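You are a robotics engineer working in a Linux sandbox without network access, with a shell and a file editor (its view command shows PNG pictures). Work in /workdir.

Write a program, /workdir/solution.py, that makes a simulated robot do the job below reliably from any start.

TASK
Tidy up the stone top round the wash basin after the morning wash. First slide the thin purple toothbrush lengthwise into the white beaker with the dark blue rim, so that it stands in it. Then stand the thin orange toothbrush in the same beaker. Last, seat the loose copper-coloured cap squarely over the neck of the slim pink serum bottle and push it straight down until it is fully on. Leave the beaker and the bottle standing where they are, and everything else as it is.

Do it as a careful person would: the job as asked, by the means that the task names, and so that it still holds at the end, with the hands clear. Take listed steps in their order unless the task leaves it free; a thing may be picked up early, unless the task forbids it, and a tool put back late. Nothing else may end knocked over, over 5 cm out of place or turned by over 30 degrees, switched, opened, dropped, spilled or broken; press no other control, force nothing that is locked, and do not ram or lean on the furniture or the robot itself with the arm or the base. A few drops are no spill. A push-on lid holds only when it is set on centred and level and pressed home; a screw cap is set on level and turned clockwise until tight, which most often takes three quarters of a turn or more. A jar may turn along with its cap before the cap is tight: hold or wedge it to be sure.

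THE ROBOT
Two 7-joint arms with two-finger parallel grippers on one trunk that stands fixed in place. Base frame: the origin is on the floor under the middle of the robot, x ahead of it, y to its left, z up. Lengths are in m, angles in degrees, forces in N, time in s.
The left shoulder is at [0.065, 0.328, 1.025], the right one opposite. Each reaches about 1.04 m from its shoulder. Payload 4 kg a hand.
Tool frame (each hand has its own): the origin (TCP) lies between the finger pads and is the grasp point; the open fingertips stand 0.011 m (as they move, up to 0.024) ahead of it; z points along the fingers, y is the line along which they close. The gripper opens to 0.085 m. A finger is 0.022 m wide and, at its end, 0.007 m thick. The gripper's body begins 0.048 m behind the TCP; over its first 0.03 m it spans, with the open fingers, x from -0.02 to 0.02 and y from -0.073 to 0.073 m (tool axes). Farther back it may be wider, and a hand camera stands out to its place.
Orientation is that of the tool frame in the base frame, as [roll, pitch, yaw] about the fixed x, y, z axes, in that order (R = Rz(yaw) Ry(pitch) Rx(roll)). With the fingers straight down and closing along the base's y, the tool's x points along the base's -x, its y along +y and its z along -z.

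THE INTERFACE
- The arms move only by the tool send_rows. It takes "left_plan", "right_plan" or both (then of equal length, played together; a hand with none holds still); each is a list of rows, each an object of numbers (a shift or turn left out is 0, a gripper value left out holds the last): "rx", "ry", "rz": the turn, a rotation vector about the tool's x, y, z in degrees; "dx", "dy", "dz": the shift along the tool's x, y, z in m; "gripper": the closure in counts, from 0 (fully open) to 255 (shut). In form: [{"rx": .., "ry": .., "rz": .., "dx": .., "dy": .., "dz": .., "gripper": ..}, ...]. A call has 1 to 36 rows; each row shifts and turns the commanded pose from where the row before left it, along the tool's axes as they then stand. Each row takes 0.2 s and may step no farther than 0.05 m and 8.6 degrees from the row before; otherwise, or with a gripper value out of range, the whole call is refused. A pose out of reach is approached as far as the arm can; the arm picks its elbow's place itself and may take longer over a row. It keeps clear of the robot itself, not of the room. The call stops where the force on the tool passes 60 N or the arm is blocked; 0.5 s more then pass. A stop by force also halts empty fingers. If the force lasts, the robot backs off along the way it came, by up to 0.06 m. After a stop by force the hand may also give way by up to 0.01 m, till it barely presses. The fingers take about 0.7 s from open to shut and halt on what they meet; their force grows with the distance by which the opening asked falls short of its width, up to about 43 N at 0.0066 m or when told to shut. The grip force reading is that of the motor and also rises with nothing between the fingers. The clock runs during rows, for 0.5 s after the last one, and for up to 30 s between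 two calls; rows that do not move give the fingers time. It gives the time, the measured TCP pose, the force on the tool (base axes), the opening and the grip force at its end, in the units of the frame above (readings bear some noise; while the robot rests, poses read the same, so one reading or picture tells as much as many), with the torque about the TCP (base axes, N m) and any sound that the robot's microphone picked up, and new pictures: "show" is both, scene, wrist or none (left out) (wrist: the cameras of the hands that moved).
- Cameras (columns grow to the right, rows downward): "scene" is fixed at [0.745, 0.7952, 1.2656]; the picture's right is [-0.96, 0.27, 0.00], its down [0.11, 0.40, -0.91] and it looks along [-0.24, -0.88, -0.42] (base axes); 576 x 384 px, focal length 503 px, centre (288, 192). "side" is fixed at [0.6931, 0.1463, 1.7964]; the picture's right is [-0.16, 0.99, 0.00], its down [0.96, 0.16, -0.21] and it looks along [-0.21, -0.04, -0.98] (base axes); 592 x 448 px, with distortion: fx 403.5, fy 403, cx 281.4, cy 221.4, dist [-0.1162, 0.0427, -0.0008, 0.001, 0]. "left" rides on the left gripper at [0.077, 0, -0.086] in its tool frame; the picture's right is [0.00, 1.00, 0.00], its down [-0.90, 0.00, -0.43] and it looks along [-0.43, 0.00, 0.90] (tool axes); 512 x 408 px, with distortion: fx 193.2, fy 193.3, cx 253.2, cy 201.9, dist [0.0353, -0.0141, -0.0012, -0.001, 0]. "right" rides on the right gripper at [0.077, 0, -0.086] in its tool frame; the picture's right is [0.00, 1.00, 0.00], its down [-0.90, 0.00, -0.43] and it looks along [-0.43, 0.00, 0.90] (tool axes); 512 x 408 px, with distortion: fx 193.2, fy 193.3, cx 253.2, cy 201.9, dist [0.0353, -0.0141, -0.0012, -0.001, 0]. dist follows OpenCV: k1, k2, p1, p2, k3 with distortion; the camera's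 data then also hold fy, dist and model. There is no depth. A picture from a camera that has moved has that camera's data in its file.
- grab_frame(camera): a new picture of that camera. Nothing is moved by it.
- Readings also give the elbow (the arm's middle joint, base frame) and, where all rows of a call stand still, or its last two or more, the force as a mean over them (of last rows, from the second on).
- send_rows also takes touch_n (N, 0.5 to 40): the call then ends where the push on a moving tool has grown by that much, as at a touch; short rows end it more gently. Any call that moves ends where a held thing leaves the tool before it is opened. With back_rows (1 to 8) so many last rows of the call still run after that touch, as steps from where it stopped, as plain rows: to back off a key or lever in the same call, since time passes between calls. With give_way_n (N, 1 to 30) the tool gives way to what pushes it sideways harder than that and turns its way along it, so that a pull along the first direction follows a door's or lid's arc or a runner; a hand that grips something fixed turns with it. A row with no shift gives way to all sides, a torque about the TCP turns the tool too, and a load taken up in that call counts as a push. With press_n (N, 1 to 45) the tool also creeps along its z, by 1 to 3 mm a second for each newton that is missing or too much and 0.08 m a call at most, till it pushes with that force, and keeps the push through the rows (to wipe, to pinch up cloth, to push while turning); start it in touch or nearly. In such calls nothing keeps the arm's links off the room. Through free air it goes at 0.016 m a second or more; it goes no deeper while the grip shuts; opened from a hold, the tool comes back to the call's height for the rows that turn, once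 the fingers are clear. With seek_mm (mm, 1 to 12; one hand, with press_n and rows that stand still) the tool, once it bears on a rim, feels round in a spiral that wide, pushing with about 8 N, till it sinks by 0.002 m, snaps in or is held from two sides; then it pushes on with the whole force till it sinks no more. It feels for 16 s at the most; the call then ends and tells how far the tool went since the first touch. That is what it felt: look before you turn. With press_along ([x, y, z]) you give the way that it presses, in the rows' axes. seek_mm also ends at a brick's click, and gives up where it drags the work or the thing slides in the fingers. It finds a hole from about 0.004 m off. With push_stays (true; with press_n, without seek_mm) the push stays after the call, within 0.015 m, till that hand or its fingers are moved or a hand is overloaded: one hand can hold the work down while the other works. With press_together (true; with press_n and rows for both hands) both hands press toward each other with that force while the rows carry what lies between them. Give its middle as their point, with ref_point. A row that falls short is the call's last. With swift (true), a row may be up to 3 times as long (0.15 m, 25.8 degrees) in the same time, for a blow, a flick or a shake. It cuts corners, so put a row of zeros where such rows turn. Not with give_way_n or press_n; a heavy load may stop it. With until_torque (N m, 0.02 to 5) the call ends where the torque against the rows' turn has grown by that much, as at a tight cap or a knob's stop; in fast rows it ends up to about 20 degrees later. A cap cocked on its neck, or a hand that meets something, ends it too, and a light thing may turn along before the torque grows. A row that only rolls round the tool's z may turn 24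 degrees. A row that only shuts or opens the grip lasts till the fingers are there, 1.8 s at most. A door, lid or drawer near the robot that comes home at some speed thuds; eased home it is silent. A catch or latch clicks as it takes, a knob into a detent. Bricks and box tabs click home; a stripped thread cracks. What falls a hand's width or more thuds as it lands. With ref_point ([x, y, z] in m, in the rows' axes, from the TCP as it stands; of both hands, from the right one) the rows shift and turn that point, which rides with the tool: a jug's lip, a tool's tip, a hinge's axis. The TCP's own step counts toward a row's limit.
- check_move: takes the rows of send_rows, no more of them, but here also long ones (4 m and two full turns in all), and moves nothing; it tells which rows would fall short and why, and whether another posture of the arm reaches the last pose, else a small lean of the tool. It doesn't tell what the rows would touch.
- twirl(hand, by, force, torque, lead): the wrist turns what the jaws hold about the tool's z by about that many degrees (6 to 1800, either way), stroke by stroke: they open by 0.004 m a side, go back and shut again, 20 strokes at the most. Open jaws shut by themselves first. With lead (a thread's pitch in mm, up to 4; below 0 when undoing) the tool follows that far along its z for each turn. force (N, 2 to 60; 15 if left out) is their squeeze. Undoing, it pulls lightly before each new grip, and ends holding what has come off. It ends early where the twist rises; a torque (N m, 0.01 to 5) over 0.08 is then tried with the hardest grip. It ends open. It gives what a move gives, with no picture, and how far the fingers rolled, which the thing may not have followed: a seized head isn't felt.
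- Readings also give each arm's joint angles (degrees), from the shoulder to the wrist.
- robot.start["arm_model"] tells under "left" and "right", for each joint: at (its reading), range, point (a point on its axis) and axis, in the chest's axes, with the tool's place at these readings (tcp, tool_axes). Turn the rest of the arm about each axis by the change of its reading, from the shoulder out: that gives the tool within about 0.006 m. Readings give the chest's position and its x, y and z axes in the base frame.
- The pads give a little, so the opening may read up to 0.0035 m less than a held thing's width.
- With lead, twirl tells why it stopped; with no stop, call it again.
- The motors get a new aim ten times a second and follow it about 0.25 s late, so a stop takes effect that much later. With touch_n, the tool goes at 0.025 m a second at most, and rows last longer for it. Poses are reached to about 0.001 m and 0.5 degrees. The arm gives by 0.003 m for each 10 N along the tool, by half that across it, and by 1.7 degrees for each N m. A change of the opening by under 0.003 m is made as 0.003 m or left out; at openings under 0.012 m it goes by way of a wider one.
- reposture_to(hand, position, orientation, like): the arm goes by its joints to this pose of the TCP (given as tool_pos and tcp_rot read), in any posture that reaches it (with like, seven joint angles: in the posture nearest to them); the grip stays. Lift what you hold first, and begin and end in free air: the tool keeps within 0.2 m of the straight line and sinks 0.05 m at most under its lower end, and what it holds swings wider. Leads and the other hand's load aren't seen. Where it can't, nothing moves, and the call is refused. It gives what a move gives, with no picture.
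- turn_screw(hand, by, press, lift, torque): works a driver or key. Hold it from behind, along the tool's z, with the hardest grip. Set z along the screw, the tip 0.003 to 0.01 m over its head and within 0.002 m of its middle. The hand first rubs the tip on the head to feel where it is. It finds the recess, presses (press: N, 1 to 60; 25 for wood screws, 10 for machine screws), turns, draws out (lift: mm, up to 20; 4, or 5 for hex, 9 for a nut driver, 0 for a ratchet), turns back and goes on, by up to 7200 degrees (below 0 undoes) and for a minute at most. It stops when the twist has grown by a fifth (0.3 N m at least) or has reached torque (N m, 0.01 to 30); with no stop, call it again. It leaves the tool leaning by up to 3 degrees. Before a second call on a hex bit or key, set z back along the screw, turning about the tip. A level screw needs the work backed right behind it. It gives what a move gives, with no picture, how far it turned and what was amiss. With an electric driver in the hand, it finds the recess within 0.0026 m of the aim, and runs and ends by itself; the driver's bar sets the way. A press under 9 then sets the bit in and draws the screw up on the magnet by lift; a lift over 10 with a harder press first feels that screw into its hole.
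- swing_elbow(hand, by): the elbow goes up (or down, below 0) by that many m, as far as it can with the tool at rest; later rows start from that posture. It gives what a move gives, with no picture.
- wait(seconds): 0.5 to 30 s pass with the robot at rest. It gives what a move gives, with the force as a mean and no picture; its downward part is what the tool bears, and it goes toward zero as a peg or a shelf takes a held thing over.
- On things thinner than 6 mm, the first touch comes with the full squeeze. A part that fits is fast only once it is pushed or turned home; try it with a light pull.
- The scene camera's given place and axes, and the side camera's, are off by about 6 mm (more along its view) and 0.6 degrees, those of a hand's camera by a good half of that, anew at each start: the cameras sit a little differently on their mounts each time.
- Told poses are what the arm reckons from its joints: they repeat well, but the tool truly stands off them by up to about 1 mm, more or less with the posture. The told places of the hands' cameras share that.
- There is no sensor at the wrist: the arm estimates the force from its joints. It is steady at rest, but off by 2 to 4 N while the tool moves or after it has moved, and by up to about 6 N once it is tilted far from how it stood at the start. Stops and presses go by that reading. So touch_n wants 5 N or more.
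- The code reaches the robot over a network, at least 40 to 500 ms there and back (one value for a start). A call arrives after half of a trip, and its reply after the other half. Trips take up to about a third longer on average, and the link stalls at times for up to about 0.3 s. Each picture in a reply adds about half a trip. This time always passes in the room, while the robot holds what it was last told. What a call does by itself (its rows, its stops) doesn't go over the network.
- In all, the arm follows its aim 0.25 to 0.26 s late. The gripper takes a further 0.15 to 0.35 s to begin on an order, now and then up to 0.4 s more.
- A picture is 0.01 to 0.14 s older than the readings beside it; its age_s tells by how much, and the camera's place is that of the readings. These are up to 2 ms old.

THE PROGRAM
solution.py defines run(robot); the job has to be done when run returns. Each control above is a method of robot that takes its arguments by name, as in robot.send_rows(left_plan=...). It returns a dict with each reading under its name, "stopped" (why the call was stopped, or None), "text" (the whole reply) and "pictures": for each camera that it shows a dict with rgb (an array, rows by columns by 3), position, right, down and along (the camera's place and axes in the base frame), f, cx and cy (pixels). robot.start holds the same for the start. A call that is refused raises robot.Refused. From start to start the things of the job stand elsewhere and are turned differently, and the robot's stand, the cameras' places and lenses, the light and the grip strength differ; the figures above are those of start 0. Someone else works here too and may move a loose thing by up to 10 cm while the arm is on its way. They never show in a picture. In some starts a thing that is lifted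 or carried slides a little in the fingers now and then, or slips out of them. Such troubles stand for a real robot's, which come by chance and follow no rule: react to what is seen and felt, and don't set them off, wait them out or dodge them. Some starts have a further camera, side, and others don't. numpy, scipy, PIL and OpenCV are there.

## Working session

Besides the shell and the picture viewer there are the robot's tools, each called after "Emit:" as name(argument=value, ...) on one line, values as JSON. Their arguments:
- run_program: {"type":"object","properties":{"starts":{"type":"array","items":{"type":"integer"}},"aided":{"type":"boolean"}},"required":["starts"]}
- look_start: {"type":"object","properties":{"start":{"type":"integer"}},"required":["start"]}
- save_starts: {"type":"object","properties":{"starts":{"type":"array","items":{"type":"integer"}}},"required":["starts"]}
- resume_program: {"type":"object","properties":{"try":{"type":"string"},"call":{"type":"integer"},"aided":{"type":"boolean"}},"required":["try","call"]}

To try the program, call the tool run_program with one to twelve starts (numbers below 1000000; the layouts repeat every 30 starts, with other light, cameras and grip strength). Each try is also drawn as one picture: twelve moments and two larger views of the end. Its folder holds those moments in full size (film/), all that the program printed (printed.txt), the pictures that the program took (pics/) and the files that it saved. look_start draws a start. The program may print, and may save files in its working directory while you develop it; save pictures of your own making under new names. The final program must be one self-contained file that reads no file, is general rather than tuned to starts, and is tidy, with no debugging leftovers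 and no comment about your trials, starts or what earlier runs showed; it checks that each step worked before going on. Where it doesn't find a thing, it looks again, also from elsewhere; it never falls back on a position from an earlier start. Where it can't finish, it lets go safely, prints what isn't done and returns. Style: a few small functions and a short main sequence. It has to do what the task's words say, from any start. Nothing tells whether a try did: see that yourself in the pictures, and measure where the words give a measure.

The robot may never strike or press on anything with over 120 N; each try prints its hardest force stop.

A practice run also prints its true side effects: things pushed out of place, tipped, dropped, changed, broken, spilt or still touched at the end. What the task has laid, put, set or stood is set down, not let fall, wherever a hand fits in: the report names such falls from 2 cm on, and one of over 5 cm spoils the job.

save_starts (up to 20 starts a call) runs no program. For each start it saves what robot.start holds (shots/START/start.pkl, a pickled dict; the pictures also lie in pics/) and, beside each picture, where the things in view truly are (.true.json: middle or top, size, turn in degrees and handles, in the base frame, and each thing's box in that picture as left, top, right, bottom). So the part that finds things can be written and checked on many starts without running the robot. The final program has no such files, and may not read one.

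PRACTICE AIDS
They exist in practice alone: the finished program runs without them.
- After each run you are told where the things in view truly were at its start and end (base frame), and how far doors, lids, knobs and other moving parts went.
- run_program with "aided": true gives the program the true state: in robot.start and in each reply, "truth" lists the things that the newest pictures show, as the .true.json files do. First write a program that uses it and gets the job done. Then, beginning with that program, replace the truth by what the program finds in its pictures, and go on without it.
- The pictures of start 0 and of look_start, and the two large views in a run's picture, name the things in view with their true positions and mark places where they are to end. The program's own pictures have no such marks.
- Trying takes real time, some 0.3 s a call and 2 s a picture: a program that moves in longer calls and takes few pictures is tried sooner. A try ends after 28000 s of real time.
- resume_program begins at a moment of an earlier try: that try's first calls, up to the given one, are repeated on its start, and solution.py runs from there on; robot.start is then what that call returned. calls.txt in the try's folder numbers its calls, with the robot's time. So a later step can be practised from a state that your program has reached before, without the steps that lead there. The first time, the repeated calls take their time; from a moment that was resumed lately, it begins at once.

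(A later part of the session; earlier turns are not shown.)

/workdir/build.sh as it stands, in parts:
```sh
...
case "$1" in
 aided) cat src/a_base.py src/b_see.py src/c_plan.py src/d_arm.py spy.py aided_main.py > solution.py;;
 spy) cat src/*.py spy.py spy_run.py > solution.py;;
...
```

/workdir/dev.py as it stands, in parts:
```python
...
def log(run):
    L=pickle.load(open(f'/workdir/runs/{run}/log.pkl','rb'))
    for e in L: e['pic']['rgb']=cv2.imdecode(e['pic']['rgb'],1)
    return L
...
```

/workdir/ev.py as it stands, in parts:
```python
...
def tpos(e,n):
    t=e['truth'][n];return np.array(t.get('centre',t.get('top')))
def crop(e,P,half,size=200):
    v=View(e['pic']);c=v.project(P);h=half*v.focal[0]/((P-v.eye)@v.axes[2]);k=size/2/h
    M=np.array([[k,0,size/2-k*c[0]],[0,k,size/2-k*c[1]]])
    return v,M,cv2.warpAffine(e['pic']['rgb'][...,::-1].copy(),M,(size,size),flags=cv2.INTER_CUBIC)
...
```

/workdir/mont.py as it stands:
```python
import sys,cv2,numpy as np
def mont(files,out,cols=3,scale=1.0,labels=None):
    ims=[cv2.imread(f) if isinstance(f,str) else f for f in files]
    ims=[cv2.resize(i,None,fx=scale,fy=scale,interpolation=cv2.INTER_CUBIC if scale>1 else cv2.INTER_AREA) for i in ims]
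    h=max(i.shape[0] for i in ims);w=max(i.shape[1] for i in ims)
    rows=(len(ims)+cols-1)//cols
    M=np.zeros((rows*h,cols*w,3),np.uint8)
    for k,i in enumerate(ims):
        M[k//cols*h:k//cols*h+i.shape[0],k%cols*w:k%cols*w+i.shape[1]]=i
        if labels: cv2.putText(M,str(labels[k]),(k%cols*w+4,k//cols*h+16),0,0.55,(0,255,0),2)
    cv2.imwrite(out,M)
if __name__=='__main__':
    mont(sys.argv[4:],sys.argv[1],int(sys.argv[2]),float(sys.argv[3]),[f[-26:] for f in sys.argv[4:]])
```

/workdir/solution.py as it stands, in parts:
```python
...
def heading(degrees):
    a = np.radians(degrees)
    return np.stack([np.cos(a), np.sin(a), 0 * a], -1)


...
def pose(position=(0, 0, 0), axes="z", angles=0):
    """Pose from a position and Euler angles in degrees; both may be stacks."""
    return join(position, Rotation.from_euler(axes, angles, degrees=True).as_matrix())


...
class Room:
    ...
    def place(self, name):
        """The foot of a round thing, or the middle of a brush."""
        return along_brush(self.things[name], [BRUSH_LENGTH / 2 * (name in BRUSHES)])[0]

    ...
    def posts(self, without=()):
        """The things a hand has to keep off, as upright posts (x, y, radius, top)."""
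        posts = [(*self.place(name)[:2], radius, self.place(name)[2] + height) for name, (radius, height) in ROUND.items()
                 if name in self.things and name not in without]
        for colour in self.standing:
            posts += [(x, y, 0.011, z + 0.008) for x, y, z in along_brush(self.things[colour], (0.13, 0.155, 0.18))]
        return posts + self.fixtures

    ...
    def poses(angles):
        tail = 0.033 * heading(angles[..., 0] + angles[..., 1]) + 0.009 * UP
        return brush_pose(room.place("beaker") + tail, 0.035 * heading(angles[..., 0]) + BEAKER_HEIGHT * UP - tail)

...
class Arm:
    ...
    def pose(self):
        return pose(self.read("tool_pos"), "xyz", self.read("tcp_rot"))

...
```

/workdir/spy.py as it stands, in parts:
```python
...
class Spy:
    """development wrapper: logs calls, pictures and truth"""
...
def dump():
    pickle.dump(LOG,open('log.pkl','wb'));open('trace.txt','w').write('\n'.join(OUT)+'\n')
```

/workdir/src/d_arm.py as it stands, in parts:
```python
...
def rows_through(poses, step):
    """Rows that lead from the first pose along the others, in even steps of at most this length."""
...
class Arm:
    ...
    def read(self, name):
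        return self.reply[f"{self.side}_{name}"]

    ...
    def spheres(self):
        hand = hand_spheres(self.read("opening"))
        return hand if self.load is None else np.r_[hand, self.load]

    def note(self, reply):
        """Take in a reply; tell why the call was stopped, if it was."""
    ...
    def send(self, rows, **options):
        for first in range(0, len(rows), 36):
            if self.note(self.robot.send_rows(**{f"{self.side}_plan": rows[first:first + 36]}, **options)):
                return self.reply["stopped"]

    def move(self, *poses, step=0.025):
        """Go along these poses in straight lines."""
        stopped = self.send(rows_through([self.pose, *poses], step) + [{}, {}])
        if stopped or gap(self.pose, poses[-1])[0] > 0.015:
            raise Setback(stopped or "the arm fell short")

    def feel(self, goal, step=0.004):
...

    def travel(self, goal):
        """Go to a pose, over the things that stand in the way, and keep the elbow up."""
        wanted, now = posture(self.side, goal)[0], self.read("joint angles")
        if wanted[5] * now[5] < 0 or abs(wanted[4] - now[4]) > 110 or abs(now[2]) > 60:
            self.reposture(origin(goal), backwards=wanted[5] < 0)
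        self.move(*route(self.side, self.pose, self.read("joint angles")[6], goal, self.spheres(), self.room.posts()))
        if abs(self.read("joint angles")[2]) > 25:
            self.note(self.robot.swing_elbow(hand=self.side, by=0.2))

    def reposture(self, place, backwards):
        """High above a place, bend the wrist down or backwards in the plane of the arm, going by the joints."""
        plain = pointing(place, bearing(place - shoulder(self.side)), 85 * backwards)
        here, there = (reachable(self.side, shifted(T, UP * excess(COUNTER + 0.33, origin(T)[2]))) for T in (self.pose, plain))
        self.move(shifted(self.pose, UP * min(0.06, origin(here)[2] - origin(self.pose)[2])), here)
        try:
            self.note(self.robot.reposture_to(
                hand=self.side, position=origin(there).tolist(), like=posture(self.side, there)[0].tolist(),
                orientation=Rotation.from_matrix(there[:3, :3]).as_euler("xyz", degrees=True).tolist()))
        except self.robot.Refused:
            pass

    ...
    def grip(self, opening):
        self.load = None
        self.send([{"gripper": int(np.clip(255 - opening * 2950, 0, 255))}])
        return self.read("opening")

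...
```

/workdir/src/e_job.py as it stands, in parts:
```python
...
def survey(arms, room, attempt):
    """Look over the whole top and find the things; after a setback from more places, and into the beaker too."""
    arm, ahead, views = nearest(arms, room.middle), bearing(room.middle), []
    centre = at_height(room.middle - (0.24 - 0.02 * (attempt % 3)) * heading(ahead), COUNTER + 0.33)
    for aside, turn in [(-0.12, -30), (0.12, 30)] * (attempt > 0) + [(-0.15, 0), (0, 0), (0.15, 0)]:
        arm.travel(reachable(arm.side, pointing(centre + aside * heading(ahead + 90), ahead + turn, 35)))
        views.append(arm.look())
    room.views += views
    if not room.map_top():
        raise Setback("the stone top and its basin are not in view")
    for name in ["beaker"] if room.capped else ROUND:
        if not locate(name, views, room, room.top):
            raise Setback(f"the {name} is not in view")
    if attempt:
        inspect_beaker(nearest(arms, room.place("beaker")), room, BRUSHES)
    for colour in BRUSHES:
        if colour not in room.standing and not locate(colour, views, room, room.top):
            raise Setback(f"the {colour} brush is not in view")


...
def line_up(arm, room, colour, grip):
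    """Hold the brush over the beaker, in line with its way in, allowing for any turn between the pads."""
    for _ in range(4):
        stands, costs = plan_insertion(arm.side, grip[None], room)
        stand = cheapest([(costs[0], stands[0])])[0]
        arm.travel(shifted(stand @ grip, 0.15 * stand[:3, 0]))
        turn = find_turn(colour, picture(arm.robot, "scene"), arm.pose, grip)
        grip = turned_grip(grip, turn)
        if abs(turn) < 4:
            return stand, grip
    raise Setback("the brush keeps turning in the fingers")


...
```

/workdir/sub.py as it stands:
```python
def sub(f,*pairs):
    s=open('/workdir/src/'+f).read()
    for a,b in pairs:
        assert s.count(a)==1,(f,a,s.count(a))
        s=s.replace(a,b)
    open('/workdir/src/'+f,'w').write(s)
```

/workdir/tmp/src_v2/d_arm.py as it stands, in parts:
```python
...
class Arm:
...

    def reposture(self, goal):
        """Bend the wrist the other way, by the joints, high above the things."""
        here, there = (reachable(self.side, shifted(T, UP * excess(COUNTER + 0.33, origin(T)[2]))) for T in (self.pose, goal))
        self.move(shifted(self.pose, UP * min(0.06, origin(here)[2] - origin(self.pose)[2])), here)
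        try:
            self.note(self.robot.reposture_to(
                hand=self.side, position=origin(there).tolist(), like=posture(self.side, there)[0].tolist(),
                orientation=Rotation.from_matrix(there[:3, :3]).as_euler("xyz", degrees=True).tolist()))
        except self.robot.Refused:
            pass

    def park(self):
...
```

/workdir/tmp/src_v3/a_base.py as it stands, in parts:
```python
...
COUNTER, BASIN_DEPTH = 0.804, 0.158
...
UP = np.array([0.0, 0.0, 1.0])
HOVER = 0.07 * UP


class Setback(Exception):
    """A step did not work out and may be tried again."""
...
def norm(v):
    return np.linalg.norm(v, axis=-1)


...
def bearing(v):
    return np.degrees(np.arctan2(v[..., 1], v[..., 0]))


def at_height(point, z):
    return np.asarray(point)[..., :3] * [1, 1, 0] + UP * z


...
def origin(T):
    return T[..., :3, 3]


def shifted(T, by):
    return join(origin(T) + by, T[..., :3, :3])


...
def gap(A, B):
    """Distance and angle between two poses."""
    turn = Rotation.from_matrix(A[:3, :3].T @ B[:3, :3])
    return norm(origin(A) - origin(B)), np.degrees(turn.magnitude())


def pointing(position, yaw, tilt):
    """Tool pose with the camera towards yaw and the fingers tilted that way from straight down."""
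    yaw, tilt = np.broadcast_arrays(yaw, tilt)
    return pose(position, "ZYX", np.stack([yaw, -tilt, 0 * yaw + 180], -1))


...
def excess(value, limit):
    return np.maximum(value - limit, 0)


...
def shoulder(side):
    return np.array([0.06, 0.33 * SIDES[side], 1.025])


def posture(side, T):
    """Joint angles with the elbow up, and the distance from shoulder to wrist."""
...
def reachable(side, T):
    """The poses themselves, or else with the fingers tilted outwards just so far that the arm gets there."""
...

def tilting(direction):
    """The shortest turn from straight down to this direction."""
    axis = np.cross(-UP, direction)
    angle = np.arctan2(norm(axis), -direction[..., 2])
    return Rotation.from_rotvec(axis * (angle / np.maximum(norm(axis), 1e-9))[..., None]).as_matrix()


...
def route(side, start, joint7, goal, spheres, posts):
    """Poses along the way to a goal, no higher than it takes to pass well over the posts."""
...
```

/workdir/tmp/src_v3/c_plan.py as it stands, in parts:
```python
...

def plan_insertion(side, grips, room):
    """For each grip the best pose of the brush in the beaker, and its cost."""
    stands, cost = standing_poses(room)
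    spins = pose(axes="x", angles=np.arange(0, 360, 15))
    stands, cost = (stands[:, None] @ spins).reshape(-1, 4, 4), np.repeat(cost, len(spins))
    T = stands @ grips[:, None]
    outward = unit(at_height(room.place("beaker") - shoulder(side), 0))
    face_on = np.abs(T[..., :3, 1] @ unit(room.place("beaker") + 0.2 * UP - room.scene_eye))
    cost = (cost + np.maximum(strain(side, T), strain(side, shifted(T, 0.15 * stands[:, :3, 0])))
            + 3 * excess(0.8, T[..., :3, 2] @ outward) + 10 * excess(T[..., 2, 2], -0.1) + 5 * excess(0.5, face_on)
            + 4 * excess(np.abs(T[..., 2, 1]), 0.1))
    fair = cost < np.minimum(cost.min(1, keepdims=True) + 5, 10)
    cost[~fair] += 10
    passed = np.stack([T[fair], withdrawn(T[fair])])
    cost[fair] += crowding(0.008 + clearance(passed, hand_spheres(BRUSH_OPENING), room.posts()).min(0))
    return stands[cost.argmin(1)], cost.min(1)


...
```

```bash
cd /workdir; python3 - <<'E'
from sub import sub
sub('d_arm.py',
('''    def move(self, *poses, step=0.025):
        """Go along these poses in straight lines."""
        stopped = self.send(rows_through([self.pose, *poses], step) + [{}, {}])
        if stopped or gap(self.pose, poses[-1])[0] > 0.015:
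            raise Setback(stopped or "the arm fell short")
''','''    def move(self, *poses, step=0.025, within=0.015):
        """Go along these poses in straight lines."""
        stopped = self.send(rows_through([self.pose, *poses], step) + [{}, {}])
        if stopped or gap(self.pose, poses[-1])[0] > within:
            raise Setback(stopped or "the arm fell short")
'''),
('''        if wanted[5] * now[5] < 0 or abs(wanted[4] - now[4]) > 110 or abs(now[2]) > 60:
            self.reposture(origin(goal), backwards=wanted[5] < 0)
        self.move(*route(self.side, self.pose, self.read("joint angles")[6], goal, self.spheres(), self.room.posts()))
''','''        if wanted[5] * now[5] < 0 or abs(wanted[4] - now[4]) > 110 or abs(now[2]) > 60 or abs(now[6]) > 165:
            self.reposture(in_plane(self.side, origin(goal), backwards=wanted[5] < 0))
        self.move(*self.way_to(goal))
'''),
('''    def reposture(self, place, backwards):
        """High above a place, bend the wrist down or backwards in the plane of the arm, going by the joints."""
        plain = pointing(place, bearing(place - shoulder(self.side)), 85 * backwards)
        here, there = (reachable(self.side, shifted(T, UP * excess(COUNTER + 0.33, origin(T)[2]))) for T in (self.pose, plain))
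        self.move(shifted(self.pose, UP * min(0.06, origin(here)[2] - origin(self.pose)[2])), here)
        try:
            self.note(self.robot.reposture_to(
                hand=self.side, position=origin(there).tolist(), like=posture(self.side, there)[0].tolist(),
                orientation=Rotation.from_matrix(there[:3, :3]).as_euler("xyz", degrees=True).tolist()))
''','''    def reposture(self, goal):
        """Rise and go to a pose by the joints; a wrist that is rolled aside with a load is first rolled back."""
        rise, (roll, flex) = excess(HIGH, origin(self.pose)[2]), self.read("joint angles")[4:6]
        self.move(shifted(self.pose, min(0.06, rise) * UP), reachable(self.side, shifted(self.pose, rise * UP)), within=0.1)
        if self.load is not None and abs(roll) > 30:
            self.move(*self.way_to(in_plane(self.side, origin(self.pose), backwards=flex < 0)), within=0.1)
        try:
            self.note(self.robot.reposture_to(
                hand=self.side, position=origin(goal).tolist(), like=posture(self.side, goal)[0].tolist(),
                orientation=Rotation.from_matrix(goal[:3, :3]).as_euler("xyz", degrees=True).tolist()))
'''),
('''    def travel(self, goal):''','''    def way_to(self, goal):
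        return route(self.side, self.pose, self.read("joint angles")[6], goal, self.spheres(), self.room.posts())

    def travel(self, goal):'''))
sub('a_base.py',
('''HOVER = 0.07 * UP
''','''HOVER, HIGH = 0.07 * UP, COUNTER + 0.33
'''),
('''def tilting(direction):''','''def in_plane(side, place, backwards):
    """A pose high above a place, with the wrist bent down or backwards in the plane of the arm."""
    return reachable(side, pointing(at_height(place, max(place[2], HIGH)), bearing(place - shoulder(side)), 85 * backwards))


def tilting(direction):'''))
sub('c_plan.py',
('''def plan_insertion(side, grips, room):
    """For each grip the best pose of the brush in the beaker, and its cost."""''','''def plan_insertion(side, grips, room, earlier=None):
    """For each grip the best pose of the brush in the beaker, and its cost; an earlier choice is changed little."""'''),
('''    T = stands @ grips[:, None]
''','''    if earlier is not None:
        cost += norm(stands - earlier).sum(-1)
    T = stands @ grips[:, None]
'''))
sub('e_job.py',
('''    for _ in range(4):
        stands, costs = plan_insertion(arm.side, grip[None], room)
''','''    stand = None
    for _ in range(4):
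        stands, costs = plan_insertion(arm.side, grip[None], room, stand)
'''),
("COUNTER + 0.33)","HIGH)"))
E
cat > fail_in.py <<'E'

_lu=line_up;FAILS=['purple','orange']
def line_up(arm,room,colour,grip):
    r=_lu(arm,room,colour,grip)
    if colour in FAILS:
        FAILS.remove(colour);raise Setback('dev abort over the beaker')
    return r
E
./build.sh spy; cat fail_in.py >> solution.py
```

```text
1132 solution.py
```

Emit:
run_program(starts=[7,16,24,15], aided=true)

```text
start 7: the program ran to its end; ended at 1158 s after 557 calls; force stops 0; side effects: pink serum/cap tipped; picture: runs/020_start7/film.png
truly, at the start (base frame, m): toothbrush middle [0.571, -0.052, 0.812], turned -104.0 degrees; white beaker top [0.858, 0.201, 0.808], turned -167.0 degrees; toothbrush middle [0.518, -0.348, 0.812], turned -79.0 degrees; serum bottle middle [0.863, 0.044, 0.871], turned 161.0 degrees; serum cap middle [0.666, 0.2, 0.831], turned -90.0 degrees
truly, at the end (base frame, m): toothbrush middle [0.877, 0.205, 0.887], turned 7.0 degrees; white beaker top [0.859, 0.201, 0.808], turned -166.0 degrees; toothbrush middle [0.836, 0.193, 0.887], turned 168.0 degrees; serum bottle middle [0.863, 0.044, 0.871], turned 161.0 degrees
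truly, parts that move: switch box cover turns from 0 (shut) to 120 (open) degrees: -0 at the start, -0 to -0 on the way, -0 at the end; basin tap lever turns from 0 (shut) to 25 (open) degrees: -0 at the start, -0 to -0 on the way, -0 at the end; vanity left door turns from 0 (shut) to 100 (open) degrees: 0 at the start, 0 to 0 on the way, 0 at the end; vanity right door turns from 0 (shut) to 84 (open) degrees: 0 at the start, 0 to 0 on the way, 0 at the end
Setback: dev abort over the beaker
Setback: it slipped out of the fingers
Setback: dev abort over the beaker
Setback: it slipped out of the fingers
Setback: it slipped out of the fingers
Setback: cap: the hand does not get down to it
Setback: cap: the hand does not get down to it
Setback: cap: the hand does not get down to it
Setback: cap: the hand does not get down to it
Setback: cap: the hand does not get down to it
Not done: cap onto the bottle, last check

start 16: the program ran to its end; ended at 414 s after 175 calls; force stops 0; side effects: none; picture: runs/020_start16/film.png
truly, at the start (base frame, m): toothbrush middle [0.536, 0.222, 0.812], turned 71.0 degrees; white beaker top [0.803, 0.365, 0.808], turned -157.0 degrees; toothbrush middle [0.557, -0.358, 0.812], turned -140.0 degrees; serum bottle middle [0.709, 0.211, 0.871], turned 103.0 degrees
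truly, at the end (base frame, m): toothbrush middle [0.821, 0.357, 0.888], turned -9.0 degrees; white beaker top [0.803, 0.365, 0.808], turned -157.0 degrees; toothbrush middle [0.823, 0.371, 0.888], turned -8.0 degrees; serum bottle middle [0.71, 0.212, 0.871], turned 103.0 degrees; face mask sachet middle [0.572, -0.528, 0.878], turned 180.0 degrees
truly, parts that move: switch box cover turns from 0 (shut) to 120 (open) degrees: -0 at the start, -0 to -0 on the way, -0 at the end; basin tap lever turns from 0 (shut) to 25 (open) degrees: -0 at the start, -0 to -0 on the way, -0 at the end
Setback: dev abort over the beaker
Setback: dev abort over the beaker
Done.

start 24: the program ran to its end; ended at 378 s after 169 calls; force stops 0; side effects: none; picture: runs/020_start24/film.png
truly, at the start (base frame, m): toothbrush middle [0.273, -0.518, 0.812], turned 54.0 degrees; white beaker top [0.766, -0.418, 0.808], turned -161.0 degrees; toothbrush middle [0.18, -0.725, 0.812], turned -128.0 degrees; serum bottle middle [0.569, -0.439, 0.871], turned -23.0 degrees; serum cap middle [0.643, -0.404, 0.831], turned -135.0 degrees; basin tap lever middle [0.641, -0.828, 0.9], turned to -0.0 degrees (shut 0.0, open 25.0); toothbrush beaker middle [0.766, -0.418, 0.857], turned -161.0 degrees
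truly, at the end (base frame, m): toothbrush middle [0.783, -0.423, 0.887], turned -23.0 degrees; white beaker top [0.766, -0.418, 0.808], turned -161.0 degrees; toothbrush middle [0.779, -0.434, 0.888], turned -23.0 degrees; serum bottle middle [0.569, -0.439, 0.871], turned -23.0 degrees; serum cap middle [0.569, -0.439, 0.937], turned 170.0 degrees
truly, parts that move: basin tap lever turns from 0 (shut) to 25 (open) degrees: -0 at the start, -0 to -0 on the way, -0 at the end; switch box cover turns from 0 (shut) to 120 (open) degrees: -0 at the start, -0 to -0 on the way, -0 at the end; vanity left door turns from 0 (shut) to 100 (open) degrees: 0 at the start, 0 to 0 on the way, 0 at the end; shampoo pump slides from 0 (shut) to 14 (open) mm: -0 at the start, -0 to -0 on the way, -0 at the end
Setback: dev abort over the beaker
Setback: dev abort over the beaker
Done.

start 15: the program ran to its end; ended at 700 s after 312 calls; force stops 0; side effects: none; picture: runs/020_start15/film.png
truly, at the start (base frame, m): toothbrush middle [0.609, 0.087, 0.812], turned -41.0 degrees; white beaker top [0.91, 0.205, 0.808], turned -154.0 degrees; toothbrush middle [0.641, -0.296, 0.812], turned -59.0 degrees; serum bottle middle [0.72, 0.114, 0.871], turned -90.0 degrees; serum cap middle [0.74, 0.214, 0.831], turned -90.0 degrees
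truly, at the end (base frame, m): toothbrush middle [0.929, 0.199, 0.885], turned -27.0 degrees; white beaker top [0.91, 0.205, 0.808], turned -154.0 degrees; toothbrush middle [0.922, 0.19, 0.887], turned -30.0 degrees; serum bottle middle [0.721, 0.115, 0.871], turned -90.0 degrees
truly, parts that move: switch box cover turns from 0 (shut) to 120 (open) degrees: -0 at the start, -0 to -0 on the way, -0 at the end; basin tap lever turns from 0 (shut) to 25 (open) degrees: -0 at the start, -0 to -0 on the way, -0 at the end; vanity left door turns from 0 (shut) to 100 (open) degrees: 0 at the start, 0 to 0 on the way, 0 at the end; flush lever turns from 0 (shut) to 35 (open) degrees: -0 at the start, -0 to -0 on the way, -0 at the end
Setback: dev abort over the beaker
Setback: it slipped out of the fingers
Setback: it slipped out of the fingers
Setback: it slipped out of the fingers
Setback: it slipped out of the fingers
Setback: dev abort over the beaker
Done.
```

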